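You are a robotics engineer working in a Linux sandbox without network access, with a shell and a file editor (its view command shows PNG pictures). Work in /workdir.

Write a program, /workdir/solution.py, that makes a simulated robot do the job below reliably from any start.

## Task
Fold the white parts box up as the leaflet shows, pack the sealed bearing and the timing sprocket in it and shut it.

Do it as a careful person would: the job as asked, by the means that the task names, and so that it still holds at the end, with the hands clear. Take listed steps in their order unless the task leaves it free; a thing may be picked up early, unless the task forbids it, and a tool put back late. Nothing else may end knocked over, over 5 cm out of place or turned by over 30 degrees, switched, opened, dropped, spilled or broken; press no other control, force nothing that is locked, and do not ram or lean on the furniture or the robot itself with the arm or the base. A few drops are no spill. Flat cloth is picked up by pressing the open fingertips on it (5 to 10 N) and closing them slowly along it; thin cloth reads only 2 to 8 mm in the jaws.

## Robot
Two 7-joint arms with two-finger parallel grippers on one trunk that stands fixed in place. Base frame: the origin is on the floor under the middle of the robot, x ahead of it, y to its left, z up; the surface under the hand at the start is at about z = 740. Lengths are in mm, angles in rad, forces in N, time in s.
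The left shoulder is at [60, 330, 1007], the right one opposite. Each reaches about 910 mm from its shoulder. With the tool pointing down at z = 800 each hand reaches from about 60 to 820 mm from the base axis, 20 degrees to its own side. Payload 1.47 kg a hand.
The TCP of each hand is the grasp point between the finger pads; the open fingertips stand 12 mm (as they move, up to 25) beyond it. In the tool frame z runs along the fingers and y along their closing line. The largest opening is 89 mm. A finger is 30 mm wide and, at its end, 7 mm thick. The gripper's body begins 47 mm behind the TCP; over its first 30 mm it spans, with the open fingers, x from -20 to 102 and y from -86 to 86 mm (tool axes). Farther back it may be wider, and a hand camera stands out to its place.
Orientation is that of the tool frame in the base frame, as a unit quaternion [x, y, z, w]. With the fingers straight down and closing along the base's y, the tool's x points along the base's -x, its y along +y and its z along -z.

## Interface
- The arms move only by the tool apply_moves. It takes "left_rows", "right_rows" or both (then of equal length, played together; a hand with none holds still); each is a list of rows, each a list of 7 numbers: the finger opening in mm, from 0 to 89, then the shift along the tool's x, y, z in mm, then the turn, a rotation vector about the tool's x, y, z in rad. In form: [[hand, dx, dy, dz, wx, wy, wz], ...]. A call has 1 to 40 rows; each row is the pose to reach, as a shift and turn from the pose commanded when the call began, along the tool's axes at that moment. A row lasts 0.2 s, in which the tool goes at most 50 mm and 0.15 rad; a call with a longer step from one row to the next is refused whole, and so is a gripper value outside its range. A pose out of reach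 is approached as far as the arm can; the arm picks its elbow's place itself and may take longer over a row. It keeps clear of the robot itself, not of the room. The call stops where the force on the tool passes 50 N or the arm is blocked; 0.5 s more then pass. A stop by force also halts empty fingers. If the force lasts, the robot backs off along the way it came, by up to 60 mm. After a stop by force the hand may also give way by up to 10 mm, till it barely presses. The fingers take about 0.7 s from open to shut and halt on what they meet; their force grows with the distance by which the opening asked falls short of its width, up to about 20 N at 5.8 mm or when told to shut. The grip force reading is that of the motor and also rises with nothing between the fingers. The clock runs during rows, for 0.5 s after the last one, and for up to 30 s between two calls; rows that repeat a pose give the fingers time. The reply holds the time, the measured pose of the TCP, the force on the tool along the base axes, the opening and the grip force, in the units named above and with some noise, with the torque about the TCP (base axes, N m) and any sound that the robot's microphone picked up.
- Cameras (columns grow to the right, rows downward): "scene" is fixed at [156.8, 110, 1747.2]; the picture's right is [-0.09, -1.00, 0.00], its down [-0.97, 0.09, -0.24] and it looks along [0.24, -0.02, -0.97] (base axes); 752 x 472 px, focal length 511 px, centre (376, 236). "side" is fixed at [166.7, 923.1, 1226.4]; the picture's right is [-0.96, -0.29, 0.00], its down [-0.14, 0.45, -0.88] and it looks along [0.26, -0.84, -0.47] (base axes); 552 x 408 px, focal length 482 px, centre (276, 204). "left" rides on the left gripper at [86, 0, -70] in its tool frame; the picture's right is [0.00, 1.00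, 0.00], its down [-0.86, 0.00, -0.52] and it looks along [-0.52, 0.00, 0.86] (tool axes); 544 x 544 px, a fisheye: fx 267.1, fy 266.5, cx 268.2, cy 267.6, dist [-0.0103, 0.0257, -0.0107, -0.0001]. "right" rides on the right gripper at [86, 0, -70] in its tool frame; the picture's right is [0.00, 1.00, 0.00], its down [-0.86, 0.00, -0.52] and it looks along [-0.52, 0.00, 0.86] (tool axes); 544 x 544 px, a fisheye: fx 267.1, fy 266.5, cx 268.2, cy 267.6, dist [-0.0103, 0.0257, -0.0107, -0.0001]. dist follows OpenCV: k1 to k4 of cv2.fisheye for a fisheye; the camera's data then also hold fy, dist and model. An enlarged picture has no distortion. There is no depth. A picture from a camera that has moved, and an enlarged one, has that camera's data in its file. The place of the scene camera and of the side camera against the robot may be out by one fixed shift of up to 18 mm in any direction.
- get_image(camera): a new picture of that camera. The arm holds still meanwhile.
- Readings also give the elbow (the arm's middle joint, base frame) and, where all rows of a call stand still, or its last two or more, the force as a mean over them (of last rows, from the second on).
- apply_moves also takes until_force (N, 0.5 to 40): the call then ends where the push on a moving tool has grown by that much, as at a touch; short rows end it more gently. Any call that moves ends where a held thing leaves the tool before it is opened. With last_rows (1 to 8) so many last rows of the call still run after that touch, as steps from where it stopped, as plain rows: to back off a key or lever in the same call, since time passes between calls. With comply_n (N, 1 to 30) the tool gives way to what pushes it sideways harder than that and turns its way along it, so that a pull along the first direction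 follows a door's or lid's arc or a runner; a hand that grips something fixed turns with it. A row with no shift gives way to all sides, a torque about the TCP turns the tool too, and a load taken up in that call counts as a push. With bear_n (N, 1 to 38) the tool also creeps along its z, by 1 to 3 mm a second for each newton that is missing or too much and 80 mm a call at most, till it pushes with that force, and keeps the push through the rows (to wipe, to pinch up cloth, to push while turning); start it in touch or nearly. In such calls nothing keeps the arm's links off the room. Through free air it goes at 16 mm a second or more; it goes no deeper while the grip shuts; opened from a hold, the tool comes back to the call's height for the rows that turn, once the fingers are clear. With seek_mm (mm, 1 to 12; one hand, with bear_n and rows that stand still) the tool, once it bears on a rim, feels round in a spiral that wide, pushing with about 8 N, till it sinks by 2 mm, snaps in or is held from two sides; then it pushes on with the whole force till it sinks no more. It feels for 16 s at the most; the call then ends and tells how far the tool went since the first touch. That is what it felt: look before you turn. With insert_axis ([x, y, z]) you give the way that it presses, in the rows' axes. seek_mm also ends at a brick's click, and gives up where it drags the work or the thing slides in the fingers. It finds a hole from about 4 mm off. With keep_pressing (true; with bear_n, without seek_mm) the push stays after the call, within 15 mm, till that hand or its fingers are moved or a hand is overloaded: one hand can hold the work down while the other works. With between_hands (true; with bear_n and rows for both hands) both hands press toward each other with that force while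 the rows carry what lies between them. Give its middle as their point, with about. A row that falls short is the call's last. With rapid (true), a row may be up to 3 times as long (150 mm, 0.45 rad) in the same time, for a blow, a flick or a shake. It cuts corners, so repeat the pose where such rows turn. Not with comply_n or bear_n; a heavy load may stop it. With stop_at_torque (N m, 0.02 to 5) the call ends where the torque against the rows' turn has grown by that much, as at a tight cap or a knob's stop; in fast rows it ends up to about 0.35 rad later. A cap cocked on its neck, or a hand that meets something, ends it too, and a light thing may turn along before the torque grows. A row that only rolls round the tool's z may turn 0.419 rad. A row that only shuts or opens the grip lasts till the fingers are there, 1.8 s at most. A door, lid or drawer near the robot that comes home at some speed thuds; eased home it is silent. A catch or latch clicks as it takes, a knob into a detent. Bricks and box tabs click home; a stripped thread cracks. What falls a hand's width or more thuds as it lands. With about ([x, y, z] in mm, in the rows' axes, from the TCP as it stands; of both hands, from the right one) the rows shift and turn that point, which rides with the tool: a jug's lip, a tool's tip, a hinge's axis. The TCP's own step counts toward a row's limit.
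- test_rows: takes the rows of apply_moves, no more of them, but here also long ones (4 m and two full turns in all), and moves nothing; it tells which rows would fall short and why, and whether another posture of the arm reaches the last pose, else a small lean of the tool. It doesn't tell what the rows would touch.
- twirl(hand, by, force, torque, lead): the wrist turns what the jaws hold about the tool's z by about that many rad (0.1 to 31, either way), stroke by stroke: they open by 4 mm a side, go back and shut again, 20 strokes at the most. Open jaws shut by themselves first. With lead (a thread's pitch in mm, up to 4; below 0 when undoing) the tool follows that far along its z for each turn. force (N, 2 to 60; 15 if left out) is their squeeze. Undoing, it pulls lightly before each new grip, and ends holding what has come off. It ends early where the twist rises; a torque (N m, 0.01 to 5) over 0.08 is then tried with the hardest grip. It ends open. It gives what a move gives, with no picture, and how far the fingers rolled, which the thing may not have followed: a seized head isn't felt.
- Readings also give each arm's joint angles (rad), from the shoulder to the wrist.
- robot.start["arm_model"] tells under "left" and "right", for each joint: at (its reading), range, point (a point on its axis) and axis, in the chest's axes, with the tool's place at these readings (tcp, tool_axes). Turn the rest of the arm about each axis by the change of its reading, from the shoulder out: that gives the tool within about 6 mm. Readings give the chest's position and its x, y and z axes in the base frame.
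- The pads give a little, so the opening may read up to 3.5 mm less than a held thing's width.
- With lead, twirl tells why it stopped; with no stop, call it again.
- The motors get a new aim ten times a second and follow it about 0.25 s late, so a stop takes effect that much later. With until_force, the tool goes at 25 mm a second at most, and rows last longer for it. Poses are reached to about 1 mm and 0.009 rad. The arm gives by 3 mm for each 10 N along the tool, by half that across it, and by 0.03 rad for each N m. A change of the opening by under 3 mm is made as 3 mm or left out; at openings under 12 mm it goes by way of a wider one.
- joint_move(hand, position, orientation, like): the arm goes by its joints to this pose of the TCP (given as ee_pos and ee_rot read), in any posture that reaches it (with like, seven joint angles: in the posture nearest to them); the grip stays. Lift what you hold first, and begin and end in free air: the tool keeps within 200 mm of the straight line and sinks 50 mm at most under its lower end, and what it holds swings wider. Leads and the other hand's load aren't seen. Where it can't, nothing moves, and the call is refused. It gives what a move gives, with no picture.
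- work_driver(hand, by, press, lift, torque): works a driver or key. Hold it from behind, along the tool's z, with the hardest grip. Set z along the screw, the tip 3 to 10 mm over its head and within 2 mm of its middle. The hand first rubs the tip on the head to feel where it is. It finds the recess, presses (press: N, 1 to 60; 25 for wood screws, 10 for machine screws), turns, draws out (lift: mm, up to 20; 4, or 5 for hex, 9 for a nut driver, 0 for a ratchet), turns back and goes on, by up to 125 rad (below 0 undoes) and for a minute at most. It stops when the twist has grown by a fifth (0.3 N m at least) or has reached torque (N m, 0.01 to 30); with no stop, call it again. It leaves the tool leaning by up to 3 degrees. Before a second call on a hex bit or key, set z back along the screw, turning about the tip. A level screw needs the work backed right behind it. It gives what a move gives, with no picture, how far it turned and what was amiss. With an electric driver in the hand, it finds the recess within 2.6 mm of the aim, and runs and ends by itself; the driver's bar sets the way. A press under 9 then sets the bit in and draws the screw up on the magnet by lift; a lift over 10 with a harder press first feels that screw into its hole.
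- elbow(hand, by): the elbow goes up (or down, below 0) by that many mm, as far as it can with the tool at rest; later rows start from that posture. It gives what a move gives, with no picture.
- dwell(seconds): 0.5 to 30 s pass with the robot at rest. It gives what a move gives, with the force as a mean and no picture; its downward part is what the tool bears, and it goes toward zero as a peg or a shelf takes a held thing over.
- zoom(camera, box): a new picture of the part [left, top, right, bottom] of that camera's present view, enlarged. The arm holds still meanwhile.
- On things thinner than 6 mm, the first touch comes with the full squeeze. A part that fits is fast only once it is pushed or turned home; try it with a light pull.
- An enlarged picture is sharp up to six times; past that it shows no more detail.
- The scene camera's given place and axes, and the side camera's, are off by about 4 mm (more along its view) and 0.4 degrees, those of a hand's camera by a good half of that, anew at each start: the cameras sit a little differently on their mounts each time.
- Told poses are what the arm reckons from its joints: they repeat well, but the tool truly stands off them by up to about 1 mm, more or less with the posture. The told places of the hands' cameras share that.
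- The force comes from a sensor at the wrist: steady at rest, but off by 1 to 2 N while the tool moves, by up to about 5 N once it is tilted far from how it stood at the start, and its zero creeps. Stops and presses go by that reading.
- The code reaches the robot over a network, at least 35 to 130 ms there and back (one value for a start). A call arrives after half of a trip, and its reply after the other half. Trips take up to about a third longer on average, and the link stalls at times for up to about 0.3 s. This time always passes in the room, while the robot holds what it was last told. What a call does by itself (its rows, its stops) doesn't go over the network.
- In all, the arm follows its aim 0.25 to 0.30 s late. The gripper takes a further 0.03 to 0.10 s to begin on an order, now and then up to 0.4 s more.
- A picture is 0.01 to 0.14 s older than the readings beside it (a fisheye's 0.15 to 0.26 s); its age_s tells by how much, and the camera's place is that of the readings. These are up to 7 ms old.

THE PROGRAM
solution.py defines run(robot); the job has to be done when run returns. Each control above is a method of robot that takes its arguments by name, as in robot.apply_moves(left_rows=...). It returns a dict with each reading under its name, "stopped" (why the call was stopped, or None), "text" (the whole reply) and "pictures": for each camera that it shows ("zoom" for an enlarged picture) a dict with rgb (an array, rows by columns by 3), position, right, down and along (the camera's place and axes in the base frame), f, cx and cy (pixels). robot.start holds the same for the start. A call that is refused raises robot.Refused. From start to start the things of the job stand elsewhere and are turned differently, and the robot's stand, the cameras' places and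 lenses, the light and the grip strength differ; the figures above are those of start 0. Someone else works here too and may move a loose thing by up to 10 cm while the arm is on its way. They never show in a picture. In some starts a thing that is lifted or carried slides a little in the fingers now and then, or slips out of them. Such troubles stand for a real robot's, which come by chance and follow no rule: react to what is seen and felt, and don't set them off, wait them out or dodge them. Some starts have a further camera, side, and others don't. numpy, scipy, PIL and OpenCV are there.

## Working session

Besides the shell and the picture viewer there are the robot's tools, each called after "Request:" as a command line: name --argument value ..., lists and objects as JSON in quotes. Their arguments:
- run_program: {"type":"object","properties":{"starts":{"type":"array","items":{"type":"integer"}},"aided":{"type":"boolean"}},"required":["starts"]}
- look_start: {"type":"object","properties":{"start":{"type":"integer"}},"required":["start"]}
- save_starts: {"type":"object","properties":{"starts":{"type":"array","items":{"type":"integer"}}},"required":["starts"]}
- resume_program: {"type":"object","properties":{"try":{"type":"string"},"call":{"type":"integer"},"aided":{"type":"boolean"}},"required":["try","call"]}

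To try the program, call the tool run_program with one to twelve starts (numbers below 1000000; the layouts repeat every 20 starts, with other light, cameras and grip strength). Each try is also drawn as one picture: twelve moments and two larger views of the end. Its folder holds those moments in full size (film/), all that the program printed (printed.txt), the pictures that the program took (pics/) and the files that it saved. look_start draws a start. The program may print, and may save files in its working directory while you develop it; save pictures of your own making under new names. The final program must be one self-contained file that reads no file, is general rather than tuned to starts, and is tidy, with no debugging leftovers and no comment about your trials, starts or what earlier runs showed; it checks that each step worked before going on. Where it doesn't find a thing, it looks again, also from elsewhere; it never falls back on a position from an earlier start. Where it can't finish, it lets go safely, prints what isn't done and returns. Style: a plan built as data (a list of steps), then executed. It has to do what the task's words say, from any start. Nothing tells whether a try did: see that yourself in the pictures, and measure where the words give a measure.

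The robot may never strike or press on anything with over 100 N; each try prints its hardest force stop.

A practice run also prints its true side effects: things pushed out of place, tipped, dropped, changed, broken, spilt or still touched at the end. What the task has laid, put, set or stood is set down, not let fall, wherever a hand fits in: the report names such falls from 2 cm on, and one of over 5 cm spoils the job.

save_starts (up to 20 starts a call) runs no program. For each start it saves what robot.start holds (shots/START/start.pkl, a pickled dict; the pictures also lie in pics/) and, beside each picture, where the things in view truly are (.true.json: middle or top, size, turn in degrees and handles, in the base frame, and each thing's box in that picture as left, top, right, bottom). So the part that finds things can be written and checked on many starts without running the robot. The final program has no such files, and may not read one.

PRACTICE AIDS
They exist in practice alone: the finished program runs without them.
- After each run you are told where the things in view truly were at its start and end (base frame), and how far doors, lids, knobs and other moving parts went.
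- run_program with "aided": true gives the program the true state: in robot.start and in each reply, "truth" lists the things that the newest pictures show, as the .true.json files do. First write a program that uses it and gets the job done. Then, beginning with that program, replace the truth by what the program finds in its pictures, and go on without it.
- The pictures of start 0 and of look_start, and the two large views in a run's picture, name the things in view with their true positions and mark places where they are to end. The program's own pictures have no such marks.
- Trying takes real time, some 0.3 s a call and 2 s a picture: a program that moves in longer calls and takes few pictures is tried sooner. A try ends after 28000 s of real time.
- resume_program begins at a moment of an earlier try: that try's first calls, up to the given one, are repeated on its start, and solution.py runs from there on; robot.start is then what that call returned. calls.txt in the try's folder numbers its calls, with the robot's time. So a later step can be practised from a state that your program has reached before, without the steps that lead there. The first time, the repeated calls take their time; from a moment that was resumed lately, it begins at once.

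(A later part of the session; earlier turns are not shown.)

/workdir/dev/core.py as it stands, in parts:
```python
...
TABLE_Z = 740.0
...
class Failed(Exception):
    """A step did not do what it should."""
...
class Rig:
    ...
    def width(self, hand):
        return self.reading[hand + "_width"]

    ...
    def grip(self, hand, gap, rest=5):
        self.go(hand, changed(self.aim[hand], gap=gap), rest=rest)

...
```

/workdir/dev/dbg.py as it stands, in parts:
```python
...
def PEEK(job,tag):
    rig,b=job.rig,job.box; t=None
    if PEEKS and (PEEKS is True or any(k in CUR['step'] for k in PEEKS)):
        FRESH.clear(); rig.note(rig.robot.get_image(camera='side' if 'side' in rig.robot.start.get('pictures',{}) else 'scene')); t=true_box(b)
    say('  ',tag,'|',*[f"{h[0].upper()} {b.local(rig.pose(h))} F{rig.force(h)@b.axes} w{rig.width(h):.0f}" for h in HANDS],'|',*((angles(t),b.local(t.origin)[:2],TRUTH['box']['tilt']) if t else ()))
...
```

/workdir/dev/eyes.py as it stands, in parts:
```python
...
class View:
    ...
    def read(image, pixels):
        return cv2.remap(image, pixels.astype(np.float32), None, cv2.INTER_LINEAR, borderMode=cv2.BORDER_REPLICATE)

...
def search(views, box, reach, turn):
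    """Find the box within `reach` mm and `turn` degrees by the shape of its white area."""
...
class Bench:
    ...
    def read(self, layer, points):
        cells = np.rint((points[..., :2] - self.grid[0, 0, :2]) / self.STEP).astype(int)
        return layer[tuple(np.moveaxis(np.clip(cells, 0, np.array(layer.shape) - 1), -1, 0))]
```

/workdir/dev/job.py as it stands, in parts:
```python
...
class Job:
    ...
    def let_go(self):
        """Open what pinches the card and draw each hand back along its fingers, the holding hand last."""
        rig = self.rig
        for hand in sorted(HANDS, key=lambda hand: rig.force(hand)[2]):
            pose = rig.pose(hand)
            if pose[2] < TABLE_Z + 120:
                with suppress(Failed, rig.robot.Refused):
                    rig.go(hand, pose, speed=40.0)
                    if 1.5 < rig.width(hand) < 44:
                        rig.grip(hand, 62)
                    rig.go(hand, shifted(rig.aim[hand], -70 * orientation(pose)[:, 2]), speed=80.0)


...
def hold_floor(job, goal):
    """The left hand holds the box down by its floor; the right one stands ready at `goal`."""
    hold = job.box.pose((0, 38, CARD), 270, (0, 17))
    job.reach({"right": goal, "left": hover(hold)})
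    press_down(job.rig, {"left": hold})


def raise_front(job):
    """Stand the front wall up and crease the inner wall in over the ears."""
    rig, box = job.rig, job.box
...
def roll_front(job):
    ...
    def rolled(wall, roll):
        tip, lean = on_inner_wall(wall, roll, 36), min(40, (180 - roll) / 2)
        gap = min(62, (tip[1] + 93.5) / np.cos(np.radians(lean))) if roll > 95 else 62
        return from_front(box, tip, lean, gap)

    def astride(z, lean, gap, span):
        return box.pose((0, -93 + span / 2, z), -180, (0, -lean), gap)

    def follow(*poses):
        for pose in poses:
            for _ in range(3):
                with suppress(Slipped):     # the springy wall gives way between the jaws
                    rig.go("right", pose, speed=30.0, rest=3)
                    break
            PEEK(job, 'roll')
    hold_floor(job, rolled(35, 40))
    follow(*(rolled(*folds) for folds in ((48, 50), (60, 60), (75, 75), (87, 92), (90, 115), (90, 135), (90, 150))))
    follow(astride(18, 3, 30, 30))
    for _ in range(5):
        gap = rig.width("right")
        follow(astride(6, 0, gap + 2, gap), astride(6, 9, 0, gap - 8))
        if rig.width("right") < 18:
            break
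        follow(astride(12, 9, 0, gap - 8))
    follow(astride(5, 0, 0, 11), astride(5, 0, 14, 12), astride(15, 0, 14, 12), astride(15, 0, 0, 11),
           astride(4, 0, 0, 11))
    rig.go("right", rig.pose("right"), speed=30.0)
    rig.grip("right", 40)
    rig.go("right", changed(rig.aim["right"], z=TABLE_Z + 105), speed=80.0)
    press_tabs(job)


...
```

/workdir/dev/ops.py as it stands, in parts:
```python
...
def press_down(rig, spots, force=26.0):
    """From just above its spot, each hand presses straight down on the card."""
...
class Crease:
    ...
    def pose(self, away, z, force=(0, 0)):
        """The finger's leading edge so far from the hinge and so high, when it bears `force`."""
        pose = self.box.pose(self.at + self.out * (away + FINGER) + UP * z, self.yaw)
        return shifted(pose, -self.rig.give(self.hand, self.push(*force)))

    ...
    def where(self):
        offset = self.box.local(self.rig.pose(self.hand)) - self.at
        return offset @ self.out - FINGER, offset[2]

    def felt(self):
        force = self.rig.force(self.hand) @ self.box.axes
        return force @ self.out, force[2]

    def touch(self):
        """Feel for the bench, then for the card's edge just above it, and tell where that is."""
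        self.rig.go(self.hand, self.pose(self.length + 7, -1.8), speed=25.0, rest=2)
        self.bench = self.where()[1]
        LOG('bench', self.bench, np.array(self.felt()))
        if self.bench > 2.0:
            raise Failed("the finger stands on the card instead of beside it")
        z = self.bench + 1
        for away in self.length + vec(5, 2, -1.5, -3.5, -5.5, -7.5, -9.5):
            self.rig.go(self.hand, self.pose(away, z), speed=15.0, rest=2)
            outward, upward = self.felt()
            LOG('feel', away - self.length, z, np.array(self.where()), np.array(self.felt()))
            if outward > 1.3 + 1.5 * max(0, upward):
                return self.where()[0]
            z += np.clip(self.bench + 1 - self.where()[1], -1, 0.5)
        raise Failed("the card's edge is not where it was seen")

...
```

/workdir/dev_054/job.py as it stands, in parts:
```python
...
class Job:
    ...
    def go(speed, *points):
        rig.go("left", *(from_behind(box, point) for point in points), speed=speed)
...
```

```bash
cd /workdir/dev; ./lg 074_start82 'slide the blank' 'XXX' 200 | head -150
```

```text
== slide the blank to a free place t=54 call=36
 confirm 0.95 moved 1.1
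 bear [-2.8 -1.9 1. ] [-2.6 1.6 2.8]
 bear [-0.7 0.8 1.4] [-2.5 1.3 2.8]
 bear [-1.3 -1. 0.3] [-1.4 0. 2.2]
 true [512.9 -5.8 1.1] b[137.3 -302.9 9. ] s[36.9 -320.9 10. ] tilt 0
 seen [511.7 -6.3 1.1] agree 0.98
 parts b[135.7 -301.2] s[36.3 -321.7] []
== calibrate the cameras t=82 call=55
 got [512.1 -6. 1.1] true [512.9 -5.8 1.1] spot 510.0 {'bearing': array([653. , -304.9]), 'sprocket': array([553.9, -327.3])} [0.5 0.1 1.7 0.1 -0. -0.1] [1.6 -1.9 2.2 0. 0.1 -0.1]
== fold the near side t=94 call=65
 confirm 0.97 moved 0.7
 bear [-4.6 5.6 3.2]
 bear [-4.9 2.3 4.4]
 bear [-1.8 2.5 1.6]
 bench -1.6 [0. 0.2]
 feel 5.0 -0.6 [57. -0.4] [-0.2 -0.2]
 feel 2.0 -0.8 [55.9 -1. ] [4. 2.]
 feel -1.5 -0.4 [55.8 -0.9] [8.5 3.1]
 touch [55.8 -0.9] [8.5 3.1]
 seat [55.9 -3. ] [4.2 -0.3]
 bear [-0.5 -2.7 2.1]
 bear [-0.6 -1.1 3.2]
 bear [-1.3 -1.6 2. ]
 bite [55.9 -2.9] [6.9 0. ]
 seat [55.7 -2.5] [4.4 1.7]
 bear [-1.7 -3. 4.9]
 bear [-0.8 -2.3 2.7]
 bear [-0.8 -0.4 0.2]
 bite [55.7 -2.4] [10.2 1.8]
 prise 3.7 [31.7 35.6] [0. -0.5]
 bench -1.8 [-0.1 0.1]
 feel 5.0 -0.8 [57.5 -0.4] [0.3 -0.2]
 feel 2.0 -1.2 [56. -1.4] [4.2 1.6]
 touch [56. -1.4] [4.2 1.6]
 seat [55.9 -2.7] [3.7 1.2]
 bear [-1.7 -3.2 3.7]
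 bear [-1.8 -3.2 3.7]
 bear [-0.1 -0.2 0.2]
 bite [55.9 -2.6] [9.4 1.8]
 seat [56. -2.9] [3.9 1. ]
 bear [-2.5 -4.7 5.9]
 bear [-1. -1.6 2.6]
 bear [-1. -1.7 2.4]
 bite [56. -2.7] [11.6 -0.4]
 prise 4.0 [30.3 35.9] [0.1 0. ]
 bench -2.2 [0.3 0.3]
 feel 5.0 -1.2 [57.8 -0.6] [0.1 0.1]
 feel 2.0 -1.8 [55.8 -1.8] [2.5 -0.5]
 touch [55.8 -1.8] [2.5 -0.5]
 seat [56. -2.8] [4.5 1.9]
 bear [-0.4 -3.2 3.2]
 bear [-1.2 -2.1 3.2]
 bear [-3.4 -2. 4. ]
 bite [56.1 -2.7] [7.3 -2. ]
 seat [55.9 -2.9] [3.1 0.7]
 bear [-1.4 -4.6 5.8]
 bear [-3.5 -2.7 4.3]
 bear [-1.9 -1.6 3.2]
 bite [56. -2.7] [12.4 -1.2]
 prise 4.0 [28.6 36. ] [0.4 0. ]
TROUBLE fold the near side : the card's edge slid off the finger
 true [512.9 -5.3 1.1] b[137.3 -303.4 9. ] s[36.9 -321.4 10. ] tilt 0
 seen [511.8 -5.6 1.2] S-=-1 agree 0.99
 parts b[136. -302.3] s[36.2 -322.2] []
 confirm 0.90 moved 1.1
 bear [-5.9 4.4 3.6]
 bear [-4.4 4.1 4.2]
 bear [-2.8 2.7 3.4]
 bench -1.8 [0.1 -0.2]
 feel 5.0 -0.8 [56.7 -0.6] [-0.1 -0.1]
 feel 2.0 -1.0 [55.8 -0.2] [2.8 0.6]
 touch [55.8 -0.2] [2.8 0.6]
 seat [55.6 -2.8] [4.6 1.9]
 bear [-0.8 -1.8 2.9]
 bear [-1.4 -2.4 1.7]
 bear [-0. -1. 0.7]
 bite [55.6 -2.8] [8.2 1.3]
 seat [55.5 -3. ] [3.2 0.5]
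 bear [-1.9 -3. 4.8]
 bear [-1. -2.4 2.7]
 bear [-1.7 -0.9 2.4]
 bite [55.6 -2.9] [9.3 -0.4]
 prise 3.6 [30.5 35.5] [-0.2 -0.5]
 bench -1.7 [-0.1 0.3]
 feel 5.0 -0.7 [57. -0.8] [-0.2 -0.2]
 feel 2.0 -0.6 [55.5 -0.4] [3.1 0.6]
 touch [55.5 -0.4] [3.1 0.6]
 seat [55.7 -2.6] [4. 1.7]
 bear [-1.4 -3. 3.4]
 bear [-2.1 -1.9 3.6]
 bear [-1.3 -1.1 1.2]
 bite [55.8 -2.5] [8.2 0.8]
 seat [55.7 -2.6] [4.5 1.4]
 bear [-0.7 -3.2 4.3]
 bear [-2.1 -2.3 3. ]
 bear [-0.7 -1.1 1.9]
 bite [55.7 -2.5] [11.9 0.1]
 prise 3.7 [29.6 36.4] [0.3 0. ]
 bench -1.6 [0.3 0.1]
 feel 5.0 -0.6 [56.5 -0.5] [0.1 0.3]
 feel 2.0 -0.7 [55.5 -0.4] [3.3 1.5]
 feel -1.5 -0.9 [55.5 -0.4] [7.9 3.6]
 touch [55.5 -0.4] [7.9 3.6]
 seat [55.5 -2.9] [6.1 2.6]
 bear [-0. -3.5 2.9]
 bear [-1.5 -1. 2.6]
 bear [-1.5 -0.9 2.5]
 bite [55.6 -2.8] [9.2 -0.5]
 seat [55.5 -2.6] [3.4 0.4]
 bear [-0.1 -4.2 3. ]
 bear [-1.5 -1.8 2.7]
 bear [-1.6 -1.9 2.8]
 bite [55.6 -2.4] [12.7 -0.8]
 prise 3.6 [28.2 37.1] [-0.1 -0.1]
TROUBLE fold the near side : the card's edge slid off the finger
 true [512.4 -4.6 1.8] b[134.2 -305.8 9. ] s[33.6 -322.6 10. ] tilt 0
 seen [511.5 -5.2 1.4] S-=-1 S+=1 agree 0.99
 parts b[135.1 -303.2] s[35.2 -322.8] []
 confirm 0.96 moved 1.0
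 bear [-6.4 4.8 4.6]
 bear [-4.4 4.2 3.2]
 bear [-3.5 3. 4.5]
 bench -1.8 [0.2 -0.2]
 feel 5.0 -0.8 [56.2 -0.5] [0.5 0. ]
 feel 2.0 -1.1 [55.4 -0.5] [3.3 0.5]
 touch [55.4 -0.5] [3.3 0.5]
 seat [55.5 -2.9] [5.1 1.2]
 bear [0.2 -3.1 3.4]
 bear [-1.3 -2.3 2.1]
 bear [-0.7 0.1 0.9]
 bite [55.5 -2.9] [7.5 1.1]
 seat [55.5 -2.7] [4.9 1.6]
 bear [-0.1 -3.5 2.8]
 bear [-0.8 -2.2 2.8]
 bear [-1.6 -1.1 2.6]
 bite [55.5 -2.6] [9.4 -0.6]
 prise 3.5 [31.2 35.7] [0.4 -0.1]
 bench -1.1 [0.5 -0.1]
 feel 5.0 -0.1 [56.5 0.2] [0.3 -0.4]
 feel 2.0 -0.4 [53.8 0.1] [1.7 2.2]
 feel -1.5 -0.6 [50.6 0.2] [2.3 2.4]
 feel -3.5 -0.9 [50.6 0.3] [5.9 4.2]
 feel -5.5 -1.3 [50.6 0.3] [10.3 8.4]
 feel -7.5 -1.7 [50.5 0.3] [12.7 9.2]
 feel -9.5 -2.1 [50.4 0.5] [16.6 11.4]
TROUBLE fold the near side : the card's edge is not where it was seen
 true [512.1 -4.3 1.8] b[134.4 -306. 9. ] s[33.8 -322.9 10. ] tilt 0
 seen [511.4 -4.7 1.6] S+=1 agree 0.99
 parts b[134.5 -304.3] s[34.4 -323.4] []
```

View /workdir/runs/074_start82/film.png

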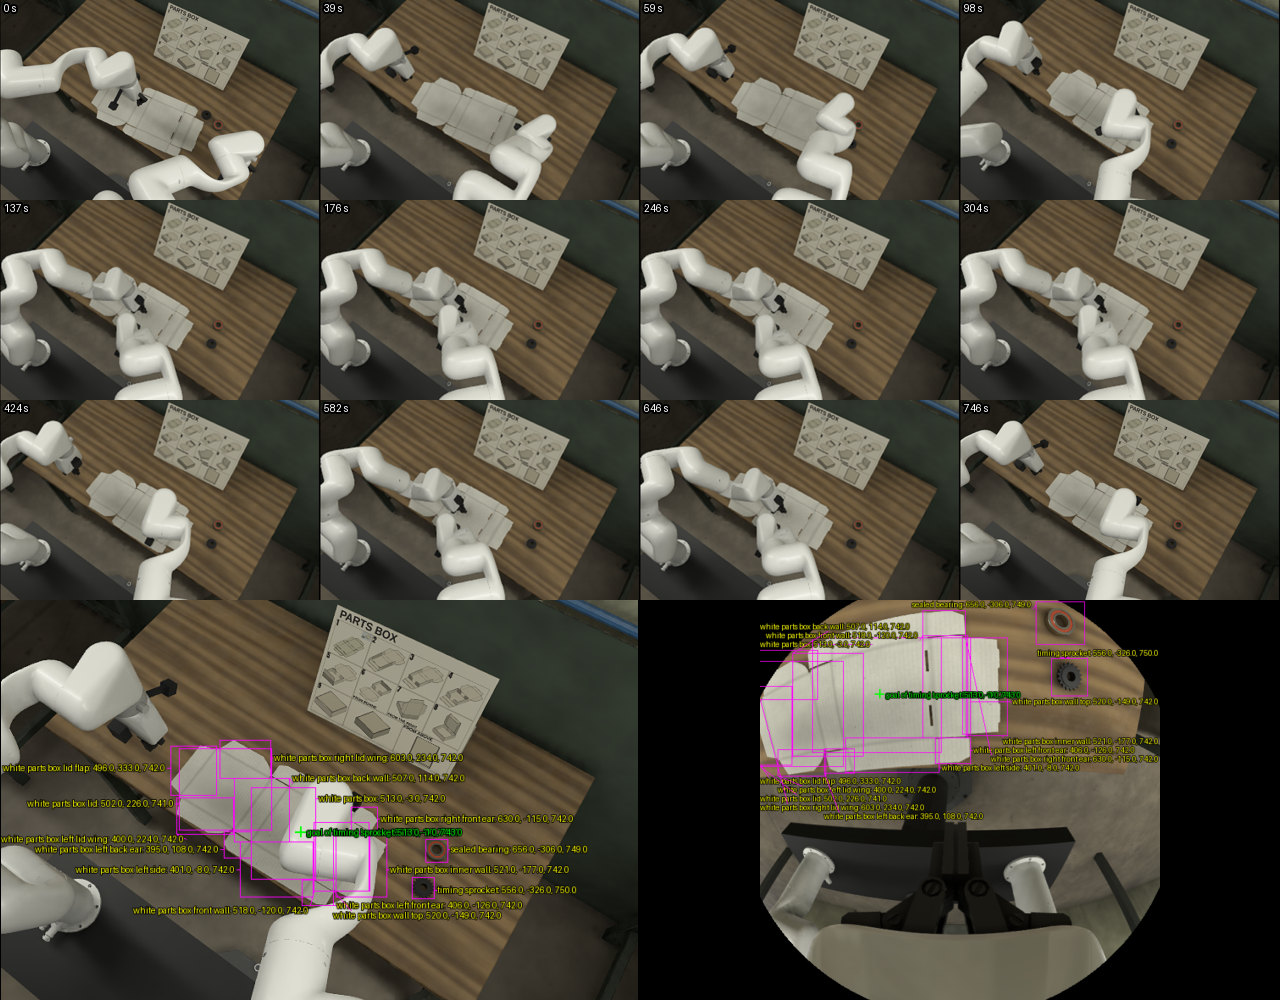

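```bash
cd /workdir/runs; for r in 0[5-7]*_start*; do if [ -f $r/log.txt ]; then s=$(grep -m1 -o "spot [0-9.]*" $r/log.txt); n=${r#*start}; [ -n "$s" ] && echo "$((n%20)) $r $s"; fi; done | sort -n | awk '{printf "%s:%s(%s) ", $1,$2,$4} END {print ""}'; grep -h -A0 "bench" 074_start*/log.txt | awk '{print $2}' | sort -n | uniq -c | awk '{printf "%s:%s ",$2,$1}'
```

```text
0:055_start20(450.0) 0:061_start40(450.0) 0:074_start80(450.0) 1:055_start21(405.0) 1:061_start41(405.0) 1:074_start81(400.0) 2:051_start2(510.0) 2:052_start2(510.0) 2:053_start2(510.0) 2:054_start2(510.0) 2:061_start42(510.0) 2:074_start82(510.0) 3:053_start3(450.0) 3:055_start23(450.0) 3:061_start43(450.0) 3:074_start83(450.0) 4:053_start4(450.0) 4:055_start24(450.0) 4:061_start44(450.0) 4:074_start84(450.0) 5:052_start5(450.0) 5:053_start5(450.0) 5:061_start45(450.0) 5:074_start85(450.0) 6:054_start6(450.0) 6:061_start46(450.0) 6:074_start86(450.0) 7:055_start27(450.0) 7:074_start87(450.0) 8:051_start8(480.0) 8:052_start8(480.0) 8:055_start28(475.0) 8:074_start88(480.0) 9:054_start9(450.0) 9:061_start49(450.0) 10:054_start10(475.0) 10:061_start50(480.0) 11:054_start11(475.0) 11:061_start51(480.0) 12:054_start12(510.0) 12:061_start52(510.0) 13:051_start13(510.0) 13:052_start13(510.0) 13:053_start13(510.0) 13:054_start13(510.0) 13:055_start33(510.0) 13:067_start73(510.0) 13:074_start73(510.0) 14:051_start14(355.0) 14:052_start14(355.0) 14:053_start14(355.0) 14:054_start14(355.0) 14:061_start54(355.0) 15:055_start35(450.0) 16:055_start36(480.0) 16:067_start76(480.0) 16:074_start76(480.0) 17:055_start37(480.0) 18:055_start38(480.0) 18:067_start78(480.0) 18:074_start78(480.0) 19:055_start39(480.0) 
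-2.4:1 -2.2:1 -2.0:2 -1.8:4 -1.7:1 -1.6:4 -1.1:1 -1.0:1 -0.9:1 -0.6:1 -0.5:1 -0.4:2 :88 0.0:3 0.1:8 0.2:15 0.3:8 0.4:12 0.5:8 0.6:8 0.7:1 0.8:3 0.9:2 1.2:1 
```

```bash
cd /workdir/runs; cat > /tmp/ti.py <<'E'
import re,glob
for f in sorted(glob.glob('/workdir/runs/0[5-7]*/log.txt')):
    s=open(f).read()
    m=re.search(r'== raise the front wall(.*?)== roll(.*?)(== slide|END)',s,re.S)
    if not m: continue
    a=re.findall(r'true .*?(F=\S+ T=\S+ I=\S+)',m.group(1)); b=re.findall(r'true .*?(F=\S+ T=\S+ I=\S+)',m.group(2))
    ov=re.findall(r'(?:over|hook) \|.*?R (\[.*?\]) F(\[.*?\])',m.group(1))
    pr=re.findall(r'prise (\S+) (\[.*?\]) (\[.*?\])',m.group(1))
    pz=re.findall(r'pressed \|.*?R \[.*?\s(\S+)\s*\] F',m.group(2))
    print(f.split('/')[3],a,b,re.sub(' +',' ',str(pr[-1:])),pz[:4],m.group(2).count('click'))
E
python3 /tmp/ti.py | tr -d "'"; grep -h "^   bench" 074_start*/log.txt | sort -k2 -n | sed -E 's/ +/ /g' | head -24 | tr '\n' ';'
```

```text
051_start8 [F=49 T=31 I=41] [F=90 T=60 I=120, F=52 T=33 I=71, F=42 T=34 I=71, F=35 T=46 I=119, F=24 T=34 I=75] [] [] 0
052_start13 [F=50 T=50 I=16] [F=90 T=81 I=98, F=90 T=82 I=97, F=90 T=83 I=96, F=90 T=84 I=96] [] [] 5
052_start2 [F=51 T=51 I=14] [F=90 T=79 I=100, F=89 T=89 I=90, F=89 T=89 I=90, F=89 T=89 I=90, F=89 T=89 I=90, F=89 T=89 I=90] [] [53.7] 4
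052_start5 [F=51 T=50 I=14] [F=90 T=80 I=99, F=90 T=80 I=99, F=90 T=80 I=99, F=90 T=80 I=99, F=90 T=80 I=99] [] [] 4
052_start8 [F=50 T=50 I=16] [F=90 T=81 I=98, F=90 T=81 I=98, F=90 T=81 I=98, F=90 T=81 I=98, F=90 T=81 I=98] [] [] 4
053_start13 [F=50 T=50 I=13] [F=89 T=89 I=90, F=89 T=89 I=90, F=89 T=89 I=90, F=89 T=89 I=90, F=89 T=89 I=90] [(-0.8, [76. 71.3], [4.2 0.8])] [54.3, 53.9, 53.4, 53.3] 3
053_start14 [F=50 T=51 I=16] [F=89 T=86 I=93, F=89 T=86 I=93, F=89 T=86 I=93, F=89 T=86 I=93, F=89 T=86 I=93] [(-3.1, [73.3 73. ], [3.5 0.9])] [55.5, 55.3, 54.8, 54.4] 3
053_start2 [F=51 T=50 I=14] [F=89 T=90 I=89, F=89 T=90 I=89, F=89 T=90 I=89, F=89 T=90 I=89, F=89 T=90 I=89] [(-2.8, [73.8 72.7], [3.2 0.7])] [55.1, 54.6, 54.1, 53.7] 3
053_start3 [F=51 T=51 I=15] [F=89 T=88 I=91, F=89 T=88 I=91, F=89 T=88 I=91, F=89 T=88 I=91, F=89 T=88 I=91, F=89 T=88 I=91, F=89 T=88 I=91, F=89 T=88 I=91] [(-1.9, [75.1 73.5], [4.2 1.4])] [56.2, 56., 55.6, 55.2] 3
053_start4 [F=51 T=51 I=13] [F=89 T=88 I=91, F=89 T=88 I=91, F=89 T=88 I=91, F=89 T=88 I=91, F=89 T=88 I=91, F=89 T=88 I=91, F=89 T=88 I=91, F=89 T=88 I=91] [(-1.4, [75.1 71.8], [3.7 1. ])] [55.4, 55.2, 54.7, 54.6] 3
053_start5 [F=50 T=51 I=14] [F=89 T=88 I=91, F=89 T=88 I=91, F=89 T=88 I=91, F=89 T=88 I=91, F=89 T=88 I=91, F=89 T=88 I=91, F=89 T=88 I=91, F=89 T=88 I=91] [(-2.8, [73.1 73. ], [2.8 0.5])] [55.3, 55., 54.6, 54.2] 3
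054_start10 [F=49 T=51 I=14] [F=89 T=90 I=90] [(-2.9, [70.6 70. ], [4.6 2.3])] [54.8, 54.5, 54., 53.7] 3
054_start11 [F=50 T=45 I=22] [F=89 T=90 I=90] [(-3.7, [70.5 70.9], [4.7 3. ])] [55., 54.4, 54., 53.7] 3
054_start12 [F=50 T=51 I=14] [F=50 T=51 I=14, F=89 T=90 I=89] [(-2.2, [72.4 70.4], [5. 2.8])] [55.1, 54.7, 54.3, 53.9] 3
054_start13 [F=49 T=50 I=14] [F=89 T=90 I=90] [(-4.1, [70.4 69.5], [4.8 1.9])] [54.4, 53.8, 53.4, 53.4] 3
054_start14 [F=50 T=51 I=16] [F=89 T=89 I=90] [(-4.7, [69.8 71. ], [4.9 1.9])] [55.4, 54.9, 54.5, 54.1] 3
054_start2 [F=49 T=51 I=14] [F=89 T=90 I=89] [(-2.7, [71.7 70.4], [5.2 2.8])] [55., 54.5, 54.2, 53.8] 3
054_start6 [F=50 T=50 I=15] [F=89 T=89 I=90] [(-3.2, [71.6 69.8], [5.1 2.3])] [54.9, 54.6, 53.9, 53.8] 3
054_start9 [F=49 T=51 I=15] [F=89 T=89 I=90] [(-3.2, [70.4 69.8], [4.5 2. ])] [55.3, 55., 54.3, 54.1] 3
055_start20 [F=50 T=51 I=15] [F=89 T=89 I=90] [(-3.1, [71.1 69.9], [4.5 1.7])] [55.1, 54.6, 54.1, 54.] 3
055_start21 [F=50 T=51 I=16] [F=89 T=88 I=92] [(-3.9, [70.3 69.8], [4.7 1.8])] [55.1, 54.8, 54.3, 54.] 3
055_start23 [F=50 T=51 I=15] [F=89 T=90 I=89] [(-2.7, [70.9 70.2], [4.1 1.8])] [54.9, 54.6, 54.1, 53.7] 3
055_start24 [F=49 T=51 I=15] [F=49 T=51 I=15, F=89 T=90 I=90] [(-3.8, [69.7 70.2], [4. 1.6])] [55.2, 54.9, 54., 53.9] 3
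055_start27 [F=49 T=51 I=15] [F=89 T=90 I=90] [(-2.8, [71. 70.4], [4.5 2.2])] [55.4, 54.7, 54.3, 53.9] 3
055_start28 [F=49 T=51 I=16] [F=89 T=90 I=89] [(-3.0, [70.7 69.6], [4.9 1.4])] [55.4, 55.1, 54.5, 54.4] 3
055_start33 [F=50 T=50 I=14] [F=89 T=90 I=89] [(-3.0, [70. 69.9], [4.6 1.8])] [54.8, 54.1, 53.7, 53.5] 3
055_start35 [F=50 T=51 I=14] [F=89 T=88 I=91] [(-3.4, [70.3 70.7], [4.6 2.5])] [54.8, 54.3, 54.2, 54.] 3
055_start36 [F=50 T=51 I=15] [F=89 T=90 I=89] [(-3.5, [71.1 71.4], [4.9 2.7])] [55.5, 54.7, 54.4, 54.2] 3
055_start37 [F=50 T=50 I=14] [F=89 T=90 I=90] [(-1.8, [72.4 70. ], [4.5 1.9])] [55.3, 54.5, 54., 54.] 3
055_start38 [F=50 T=50 I=14] [F=89 T=89 I=90] [(-3.4, [70.4 70.3], [5.2 2.7])] [55.4, 55., 54.3, 54.] 3
055_start39 [F=50 T=51 I=14] [F=89 T=90 I=89] [(-3.3, [70.5 70.5], [4.4 1.9])] [55.2, 54.8, 54.1, 54.1] 3
061_start40 [F=50 T=51 I=15] [F=89 T=90 I=89] [(-4.2, [70.2 70.2], [5. 2.])] [55., 54.8, 54.3, 53.9] 3
061_start41 [F=49 T=51 I=16] [F=89 T=87 I=92] [(-4.1, [70.5 69.6], [4.4 1.9])] [55.1, 54.9, 54.5, 54.2] 3
061_start42 [F=49 T=51 I=15] [F=89 T=90 I=89] [(-3.5, [70.7 70.2], [4.9 2.3])] [54.7, 54.3, 53.8, 53.5] 3
061_start43 [F=50 T=51 I=14] [F=89 T=90 I=89] [(-3.8, [70. 69.8], [4.7 2.2])] [55., 54.4, 54., 53.9] 3
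061_start44 [F=50 T=51 I=16] [F=89 T=88 I=91] [(-4.0, [70.1 70.9], [4.9 2.2])] [56., 55.8, 55.2, 54.8] 3
061_start45 [F=50 T=51 I=14] [F=89 T=89 I=91] [(-3.4, [70.9 70.1], [4.9 2.3])] [55., 54.8, 54.3, 53.9] 3
061_start46 [F=49 T=51 I=15] [F=89 T=90 I=89] [(-3.0, [72. 70.4], [5.7 2.6])] [55.7, 54.8, 54.4, 54.2] 3
061_start49 [F=50 T=51 I=15] [F=89 T=88 I=91] [(-3.1, [71.4 70. ], [4.5 2.4])] [55.2, 55., 54.5, 54.2] 3
061_start50 [F=49 T=51 I=14] [F=89 T=89 I=90] [(-2.9, [70. 69.6], [3.6 0.9])] [55.4, 55.1, 54.5, 54.2] 3
061_start51 [F=49 T=51 I=15] [F=89 T=90 I=89] [(-3.2, [71.7 69.6], [4.6 1.9])] [55.2, 54.5, 54., 53.7] 3
061_start52 [F=49 T=51 I=14] [F=89 T=89 I=90] [(-3.4, [70.5 69.9], [4.3 1.4])] [54.7, 54.3, 53.7, 53.8] 3
061_start54 [F=50 T=51 I=15] [F=89 T=88 I=91] [(-3.0, [71.8 69.9], [4.9 1.7])] [55., 54.6, 54.3, 54.] 3
064_start52 [F=48 T=40 I=1] [F=51 T=45 I=7, F=90 T=80 I=99, F=89 T=90 I=89] [(-4.1, [69.8 69.8], [4.6 1.7])] [54.9, 54.3, 54., 53.7] 5
067_start73 [F=50 T=51 I=15] [F=89 T=89 I=90] [(-2.8, [71. 70.7], [4.7 2. ])] [55.5, 55.1, 54.4, 54.1] 3
067_start76 [F=49 T=51 I=14] [F=89 T=90 I=90] [(-2.8, [70.7 69.7], [4.6 1.9])] [55.3, 54.8, 54.4, 54.] 3
067_start78 [F=50 T=51 I=15] [F=89 T=90 I=89] [(-4.1, [70.4 70. ], [4.5 2.1])] [54.8, 54.3, 53.8, 53.5] 3
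074_start73 [F=50 T=51 I=15] [F=89 T=90 I=89] [(-2.8, [71. 71.1], [5.2 2.3])] [55.3, 54.8, 54.6, 54.4] 3
074_start76 [F=49 T=51 I=15] [F=89 T=90 I=90] [(-2.5, [70.2 69.9], [3.3 0.8])] [55.2, 54.7, 54.4, 54.1] 3
074_start78 [F=50 T=50 I=16] [F=89 T=88 I=91] [(-4.4, [69.1 70.1], [5.1 2. ])] [55., 54.7, 54.2, 54.] 3
074_start80 [F=50 T=36 I=32] [F=47 T=36 I=69, F=25 T=-10 I=101, F=33 T=-4 I=87] [(-3.2, [71.5 69.5], [5.7 2.3])] [56.9, 54.4, 54.1, 53.9] 4
074_start81 [F=49 T=51 I=15] [F=89 T=88 I=91] [(-2.8, [71.1 69.9], [4.5 2.2])] [55., 54.7, 54.4, 54.1] 3
074_start83 [F=49 T=51 I=15] [F=89 T=89 I=90] [(-2.6, [71.6 70.2], [5.1 2.4])] [55.1, 54.8, 54.4, 54.1] 3
074_start84 [F=49 T=51 I=15] [F=49 T=51 I=15, F=89 T=88 I=91] [(-3.8, [69.5 69.7], [4.3 1.1])] [55.2, 55., 54.3, 53.8] 3
074_start85 [F=50 T=51 I=15] [F=89 T=88 I=91] [(-4.0, [69.4 69.9], [4.4 1.8])] [55., 54.8, 54.3, 53.9] 3
074_start86 [F=50 T=48 I=18] [F=89 T=90 I=90] [(-3.8, [70.7 69.8], [4.2 2.1])] [55., 54.5, 54.2, 54.] 3
074_start87 [F=50 T=51 I=15] [F=89 T=89 I=90] [(-3.4, [71.1 69.7], [5. 2.1])] [55.1, 54.2, 53.9, 53.8] 3
074_start88 [F=49 T=50 I=14] [F=89 T=90 I=89] [(-2.3, [72.5 69.3], [4.7 2.3])] [55., 54.5, 54.1, 53.6] 3
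 bench -2.4 [ 0.1 -0.3]; bench -2.2 [0.3 0.3]; bench -2.0 [-0. -0.1]; bench -2.0 [-0.3 0.2]; bench -1.8 [ 0. -0.6]; bench -1.8 [ 0.1 -0.2]; bench -1.8 [ 0.2 -0.2]; bench -1.8 [-0.1 0.1]; bench -1.7 [-0.1 0.3]; bench -1.6 [ 0.1 -0.5]; bench -1.6 [-0.1 -0.2]; bench -1.6 [0. 0.2]; bench -1.6 [0.3 0.1]; bench -1.1 [ 0.5 -0.1]; bench -1.0 [0.4 1.6]; bench -0.9 [-0.2 1.2]; bench -0.6 [-0.8 3.8]; bench -0.5 [-0.2 2.2]; bench -0.4 [-0.7 1. ]; bench -0.4 [3.2 5.7]; bench 0.0 [0.3 4. ]; bench 0.0 [0.3 4.7]; bench 0.0 [0.3 5.1]; bench 0.1 [-0.2 2.1];
```

```bash
cd /workdir/runs; cat > /tmp/ti2.py <<'E'
import re,glob
for f in sorted(glob.glob('/workdir/runs/0[5-7]*/log.txt')):
    s=open(f).read()
    m=re.search(r'(.*)== raise the front wall(.*?)== roll',s,re.S)
    if not m or f<'/workdir/runs/054': continue
    b=re.findall(r'true (\[.*?\]) (S-.*?Ef\+\S+)',m.group(1))[-1:]
    sn=re.findall(r'seen (\[.*?\])',m.group(1))[-1:]
    a=re.findall(r'true (\[.*?\]) (S-.*?Ef\+\S+).*?(F=\S+ T=\S+ I=\S+)',m.group(2))
    ov=re.findall(r'(?:over|hook) \|.*?R (\[.*?\]) F(\[.*?\])',m.group(2))
    if not b: continue
    v=lambda t:[float(x) for x in t.strip('[]').split()]
    e=[round(x-y,1) for x,y in zip(v(sn[0]),v(b[0][0]))]; mv=[round(x-y,1) for x,y in zip(v(a[0][0]),v(b[0][0]))]
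    print(f.split('/')[3][:11].replace('start',''),b[0][1],'|',a[0][2],'err',e,'mv',mv,re.sub(' +',' ',str(ov)))
E
python3 /tmp/ti2.py | tr -d "'" | cut -c1-200
```

```text
054_10 S-=86 S+=85 Ef-=90 Ef+=90 | F=49 T=51 I=14 err [-1.8, -1.0, 0.1] mv [-3.2, 2.5, 0.0] [([ -0.5 -32.1 56.7], [-0.1 -0.5 2.2]), ([ 0.3 -38.4 26.1], [0.1 2. 3.9])]
054_11 S-=86 S+=85 Ef-=89 Ef+=89 | F=50 T=45 I=22 err [-0.6, -1.2, 0.2] mv [-3.0, 3.0, 0.0] [([ -0.6 -31. 57.4], [ 0.7 -0.8 3.2]), ([ -0.4 -38. 25.4], [1. 0.9 3. ])]
054_12 S-=86 S+=86 Ef-=90 Ef+=89 | F=50 T=51 I=14 err [-0.4, 0.0, 0.0] mv [-2.6, 2.6, 0.0] [([ -0.6 -33. 57.3], [-0.3 0.2 2.2]), ([ 0.3 -39.1 26.5], [-0. 1.2 5.1])]
054_13 S-=86 S+=85 Ef-=90 Ef+=89 | F=49 T=50 I=14 err [-0.2, -2.6, 0.0] mv [-2.0, 2.0, 0.0] [([ -0.3 -31.2 57.2], [-0.1 -1.6 1.3]), ([ 0.5 -38.8 27.4], [-0.1 1.2 3.5])]
054_14 S-=86 S+=86 Ef-=89 Ef+=90 | F=50 T=51 I=16 err [0.8, -0.9, -0.1] mv [-3.4, 3.2, 0.0] [([ -0.1 -30.5 56.8], [-0.3 -0.8 1.5]), ([ 1. -38.7 26.6], [0.6 1.6 4. ])]
054_2 S-=86 S+=86 Ef-=89 Ef+=89 | F=49 T=51 I=14 err [-1.0, 0.3, -0.2] mv [-2.2, 2.2, -0.3] [([ -0.2 -32.9 56.9], [ 0.1 -0.3 1.7]), ([ 0.7 -39. 27.1], [1.4 1.6 4. ])]
054_6 S-=86 S+=85 Ef-=89 Ef+=89 | F=50 T=50 I=15 err [-0.9, -1.5, -0.1] mv [-1.9, 1.7, -0.3] [([ -0.1 -31.8 57.3], [ 0.1 -1.2 2.1]), ([ -0.3 -38.1 26.1], [-0.1 1.3 4. ])]
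054_9 S-=87 S+=85 Ef-=89 Ef+=90 | F=49 T=51 I=15 err [0.2, -0.8, 0.0] mv [-1.9, 2.3, -0.3] [([ -1.1 -32.2 56.7], [1. 0. 1.7]), ([ 0.1 -38.4 26.8], [0.4 1.5 4.4])]
055_20 S-=86 S+=85 Ef-=89 Ef+=90 | F=50 T=51 I=15 err [-0.3, -0.8, 0.3] mv [-2.6, 2.5, -0.4] [([ -0. -31.9 57.2], [ 0.8 -0.3 2. ]), ([ 0.6 -38.7 26.6], [-0.2 1.4 4.2])]
055_21 S-=86 S+=86 Ef-=89 Ef+=89 | F=50 T=51 I=16 err [0.5, -1.2, 0.1] mv [-3.7, 2.8, 0.0] [([ 0.1 -31. 56.4], [1.3 0.1 2.3]), ([ 0.2 -38.9 25.4], [-0.1 1.5 4.3])]
055_23 S-=86 S+=86 Ef-=89 Ef+=90 | F=50 T=51 I=15 err [-0.9, -0.1, -0.1] mv [-2.0, 2.0, 0.0] [([ -0.6 -32.5 57.2], [-0. -0.4 1.6]), ([ 0.5 -39. 26.7], [-0.4 1. 4.4])]
055_24 S-=86 S+=85 Ef-=89 Ef+=89 | F=49 T=51 I=15 err [-0.6, -1.0, 0.1] mv [-2.3, 2.3, 0.0] [([ -1.1 -31.4 57.2], [ 0.4 -0.6 2.3]), ([ -0.3 -39.1 26.5], [0.5 1.7 3.6])]
055_27 S-=86 S+=85 Ef-=89 Ef+=89 | F=49 T=51 I=15 err [0.3, -0.3, -0.2] mv [-1.9, 2.5, -0.4] [([ -0.5 -33.1 56.7], [ 0.1 -1.2 2.2]), ([ 0.4 -38.8 26.6], [0.3 0.8 4.6])]
055_28 S-=86 S+=85 Ef-=90 Ef+=89 | F=49 T=51 I=16 err [0.3, -0.7, 0.1] mv [-2.5, 2.5, 0.0] [([ 0. -32.5 56.5], [ 0.3 -1.1 2.2]), ([ 0.5 -39. 26. ], [0.3 0.9 4.3])]
055_33 S-=86 S+=85 Ef-=89 Ef+=89 | F=50 T=50 I=14 err [0.8, -1.3, 0.3] mv [-1.6, 1.8, 0.0] [([ -0.5 -32.3 57. ], [-0.3 -0.8 1.8]), ([ 0.6 -38.6 26.8], [0.2 1.3 4.3])]
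055_35 S-=86 S+=85 Ef-=90 Ef+=89 | F=50 T=51 I=14 err [-0.6, -1.2, -0.1] mv [-2.8, 2.2, -0.4] [([ -1.1 -32. 56.8], [-1.2 0.1 1.7]), ([ 0.4 -38.9 27.2], [-0.2 1.5 4.4])]
055_36 S-=86 S+=85 Ef-=88 Ef+=88 | F=50 T=51 I=15 err [0.3, -0.9, 0.2] mv [-1.6, 2.0, 0.0] [([ 0.6 -31.3 56.7], [ 0.7 -0.7 2.3]), ([ 0.4 -37.4 26.2], [0.2 1.1 4.4])]
055_37 S-=86 S+=85 Ef-=88 Ef+=93 | F=50 T=50 I=14 err [0.4, 0.2, 0.0] mv [-2.0, 2.0, 0.0] [([ -0.2 -33.8 56.7], [-0.1 -0.3 1.8]), ([ 1.2 -38.6 27.2], [0.1 1.6 4. ])]
055_38 S-=86 S+=85 Ef-=88 Ef+=90 | F=50 T=50 I=14 err [0.7, -1.0, 0.1] mv [-1.2, 1.9, 0.0] [([ 0.1 -32.2 56.8], [-0.4 -0.1 2.5]), ([ 1.1 -38.3 27.1], [0.6 1.8 4.1])]
055_39 S-=86 S+=85 Ef-=89 Ef+=90 | F=50 T=51 I=14 err [0.7, -0.3, -0.2] mv [-2.8, 2.8, 0.0] [([ -0.5 -31.6 57.2], [-0.2 -1.1 2.7]), ([ 0.4 -37.9 26.9], [0.4 1.2 3.6])]
061_40 S-=86 S+=85 Ef-=90 Ef+=88 | F=50 T=51 I=15 err [0.6, -1.2, 0.2] mv [-3.1, 2.7, -0.4] [([ -0.1 -31.7 56.9], [-0. -0.6 1.7]), ([ 0.4 -38.8 27.4], [0.6 1.2 4.3])]
061_41 S-=86 S+=85 Ef-=88 Ef+=89 | F=49 T=51 I=16 err [0.2, -0.7, -0.1] mv [-4.2, 3.0, -0.3] [([ -0.2 -31. 56.9], [ 0.7 -0.5 2. ]), ([ -0.4 -38.8 26.4], [-0.2 1.5 4.2])]
061_42 S-=87 S+=86 Ef-=89 Ef+=90 | F=49 T=51 I=15 err [-1.0, -0.9, 0.0] mv [-1.5, 2.0, 0.0] [([ -0.5 -32.1 56.5], [ 0.2 -0.3 2. ]), ([ 0.4 -38.9 26.5], [0.3 1.6 4.4])]
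061_43 S-=87 S+=86 Ef-=88 Ef+=90 | F=50 T=51 I=14 err [0.3, -1.3, 0.0] mv [-2.0, 1.8, 0.0] [([ -0.4 -31.1 56.4], [-0.1 -0.3 1.4]), ([ 0.9 -38.4 26.6], [-0.3 1.5 4.4])]
061_44 S-=87 S+=85 Ef-=89 Ef+=89 | F=50 T=51 I=16 err [0.7, -0.9, 0.0] mv [-3.1, 2.5, -0.3] [([ -0.9 -31.5 57. ], [ 0.4 -0. 2. ]), ([ 0.1 -39. 26.4], [0.7 1.8 4.1])]
061_45 S-=86 S+=86 Ef-=89 Ef+=89 | F=50 T=51 I=14 err [-0.2, -0.9, -0.2] mv [-2.8, 2.3, -0.4] [([ -0.6 -31.3 56.9], [-0.7 0.1 1.6]), ([ 0.7 -39.1 27.4], [-0.6 1.8 4.2])]
061_46 S-=86 S+=85 Ef-=90 Ef+=89 | F=49 T=51 I=15 err [0.9, -0.7, 0.1] mv [-1.7, 2.5, -0.7] [([ 0.1 -32.1 56.6], [ 0.4 -0.9 1.9]), ([ 0.5 -38.3 26.1], [0. 1.3 4. ])]
061_49 S-=86 S+=86 Ef-=89 Ef+=90 | F=50 T=51 I=15 err [-0.6, -0.2, -0.3] mv [-3.0, 3.5, 0.0] [([ 0.1 -32.6 56.3], [-0. -0.7 2.3]), ([ 0.4 -38.8 25.9], [0.5 1.4 4.5])]
061_50 S-=87 S+=85 Ef-=89 Ef+=89 | F=49 T=51 I=14 err [0.0, -1.2, 0.3] mv [-2.2, 1.2, 0.0] [([ -0.1 -32.4 56.4], [-0.6 -0.9 2.2]), ([ 0.8 -38.6 26.7], [0.1 1.1 4.3])]
061_51 S-=86 S+=85 Ef-=88 Ef+=89 | F=49 T=51 I=15 err [0.3, -1.3, -0.1] mv [-1.7, 2.0, 0.0] [([ 0.2 -32.2 56.6], [0.1 0.3 2. ]), ([ 0.8 -39.7 26.5], [-0.1 1.3 4.5])]
061_52 S-=86 S+=85 Ef-=88 Ef+=89 | F=49 T=51 I=14 err [-0.3, -1.0, 0.0] mv [-2.2, 2.0, 0.0] [([ -0.3 -31.6 56.7], [ 0.2 -0.8 1.2]), ([ 0.7 -37.9 27. ], [-0.1 1.2 4.1])]
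061_54 S-=86 S+=86 Ef-=89 Ef+=89 | F=50 T=51 I=15 err [0.3, -0.7, -0.1] mv [-2.8, 2.6, 0.0] [([ -0.3 -32.5 56.5], [ 0.6 -1.1 2.1]), ([ 0.3 -38.7 25.7], [0.2 0.8 4. ])]
067_73 S-=87 S+=85 Ef-=89 Ef+=90 | F=50 T=51 I=15 err [-1.2, 0.3, -0.1] mv [-2.6, 2.4, 0.0] [([ -0.7 -32.6 56.7], [-1.1 -0.8 2. ]), ([ 0.9 -39. 27. ], [-0.1 1. 4.1])]
067_76 S-=86 S+=86 Ef-=89 Ef+=90 | F=49 T=51 I=14 err [-0.1, -1.3, -0.0] mv [-2.0, 1.7, 0.0] [([ 0.3 -31.8 56.5], [ 0.6 -0.1 2.2]), ([ 0.3 -38.3 26.3], [0.4 1.1 4.7])]
067_78 S-=86 S+=85 Ef-=89 Ef+=89 | F=50 T=51 I=15 err [1.1, -1.7, 0.4] mv [-2.4, 2.5, 0.0] [([ -0.5 -31.1 56.7], [-0. -0.6 1.8]), ([ 0.4 -38.7 26.6], [-0.4 1.7 3.8])]
074_73 S-=86 S+=85 Ef-=89 Ef+=90 | F=50 T=51 I=15 err [-1.0, 0.3, -0.3] mv [-1.8, 2.6, 0.0] [([ -0.9 -32.4 57.4], [-0.5 -0.8 2.5]), ([ 0.6 -38.8 26.7], [0.2 1.1 4.4])]
074_76 S-=86 S+=86 Ef-=89 Ef+=89 | F=49 T=51 I=15 err [0.3, -1.5, -0.1] mv [-1.5, 1.2, 0.0] [([ -0.8 -32.5 56.3], [-0.9 0.1 1.7]), ([ 0.9 -38.9 26.9], [-0.1 1.5 4.2])]
074_78 S-=86 S+=85 Ef-=88 Ef+=89 | F=50 T=50 I=16 err [1.4, -1.8, 0.3] mv [-2.3, 2.7, 0.0] [([ -0.9 -30.7 57. ], [-0.4 -1. 2.7]), ([ -0.2 -37.7 25.9], [0.7 1.5 3.9])]
074_80 S-=86 S+=85 Ef-=88 Ef+=90 | F=50 T=36 I=32 err [-0.5, -0.5, -0.3] mv [-1.6, 1.7, -0.4] [([ -0.3 -32.1 57.8], [-0.2 -1.9 2.7]), ([ 0. -38.2 25.9], [0.5 0.9 2.6])]
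074_81 S-=86 S+=85 Ef-=90 Ef+=89 | F=49 T=51 I=15 err [-0.1, -0.4, -0.1] mv [-3.8, 2.7, -0.4] [([ -0. -32.3 55.9], [-0.1 -0.5 2.2]), ([ 0.8 -38.4 26. ], [0.6 1.6 3.9])]
074_83 S-=86 S+=85 Ef-=89 Ef+=89 | F=49 T=51 I=15 err [0.7, -1.2, -0.2] mv [-1.9, 1.5, -0.4] [([ -0.3 -32.7 56.7], [ 0.4 -1. 1.5]), ([ -0. -38.4 26.4], [0.1 1.1 4.2])]
074_84 S-=86 S+=85 Ef-=88 Ef+=89 | F=49 T=51 I=15 err [-0.3, -0.5, -0.2] mv [-3.8, 3.0, -0.4] [([ 0. -31.2 56.6], [-0.3 -0.6 1.5]), ([ 0.7 -38.2 26.5], [0.3 1.8 3.5])]
074_85 S-=86 S+=85 Ef-=88 Ef+=90 | F=50 T=51 I=15 err [0.0, -1.1, 0.2] mv [-3.5, 2.7, 0.0] [([ -0.3 -31.1 57.3], [-0.1 -0.5 2.1]), ([ 0.6 -38.9 26.8], [-0.4 1.6 4.3])]
074_86 S-=86 S+=85 Ef-=88 Ef+=90 | F=50 T=48 I=18 err [-1.0, -0.7, 0.0] mv [-2.3, 2.8, 0.0] [([ 0.5 -30.7 56.8], [ 0.5 -1.5 2.3]), ([ 0.4 -38.1 25.9], [0.2 1. 3. ])]
074_87 S-=87 S+=85 Ef-=89 Ef+=89 | F=50 T=51 I=15 err [-0.8, -1.7, 0.3] mv [-2.4, 2.5, 0.0] [([ -0.2 -31.9 56.7], [-0.1 -0.9 1.7]), ([ 0.4 -38.9 26.5], [0.6 1.4 3.7])]
074_88 S-=86 S+=85 Ef-=89 Ef+=89 | F=49 T=50 I=14 err [0.6, -1.1, 0.1] mv [-1.3, 1.5, 0.0] [([ -0.4 -33. 56.3], [-1. -0.5 2. ]), ([ 1. -38.9 26.9], [-0.6 1.5 4.4])]
```

```bash
cd /workdir/dev; cat ed.py; python3 - <<'E'
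import sys; sys.path.insert(0,'.')
def sub(f,a,b):
    s=open(f).read(); assert s.count(a)==1,(f,a,s.count(a)); open(f,'w').write(s.replace(a,b))
sub('job.py','''                    if 1.5 < rig.width(hand) < 44:
                        rig.grip(hand, 62)
''','''                    if 1.5 < rig.width(hand) < (62 if pose[2] < TABLE_Z + 45 else 44):
                        rig.grip(hand, max(62, rig.width(hand) + 15))
''')
sub('job.py','''    press_down(job.rig, {"left": hold})


def raise_front''','''    press_down(job.rig, {"left": hold})
    return hold


def raise_front''')
sub('job.py','''                with suppress(Slipped):     # the springy wall gives way between the jaws
                    rig.go("right", pose, speed=30.0, rest=3)
                    break
            PEEK(job, 'roll')
    hold_floor(job, rolled(35, 40))''','''                try:
                    rig.go("right", pose, speed=30.0, rest=3)
                    break
                except Slipped:     # the springy wall gives way between the jaws
                    press_down(rig, {"left": hold})
            PEEK(job, 'roll')
    hold = hold_floor(job, rolled(35, 40))''')
sub('job.py','''    follow(astride(18, 3, 30, 30))
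''','''    follow(astride(18, 3, 30, 30))
    if rig.width("right") > 40:
        raise Failed("the inner wall has jammed between the jaws")
''')
sub('job.py','''        follow(astride(12, 9, 0, gap - 8))
''','''        follow(astride(12, 9, 0, gap - 8))
    else:
        raise Failed("the inner wall does not come down")
''')
sub('ops.py','''        self.bench = self.where()[1]
''','''        self.bench = self.where()[1] if self.felt()[1] > 0.9 else 0.3    # none is felt beyond its rim
''')
E
./mk -r 074_start80 'roll the inner' "PEEKS=True" "UNTIL='roll the inner wall down till its tabs click'" "ATTEMPTS=3"
```

```text
def sub(f,a,b):
    s=open('/workdir/dev/'+f).read(); assert s.count(a)==1,(f,a,s.count(a)); open('/workdir/dev/'+f,'w').write(s.replace(a,b))
def between(f,a,b,new):
    s=open('/workdir/dev/'+f).read(); assert s.count(a)==1,(f,a,s.count(a)); i=s.index(a); j=s.index(b,i) if b else len(s)
    open('/workdir/dev/'+f,'w').write(s[:i]+new+s[j:])
074_start80 roll the inner wall down till its tabs click call 295
```

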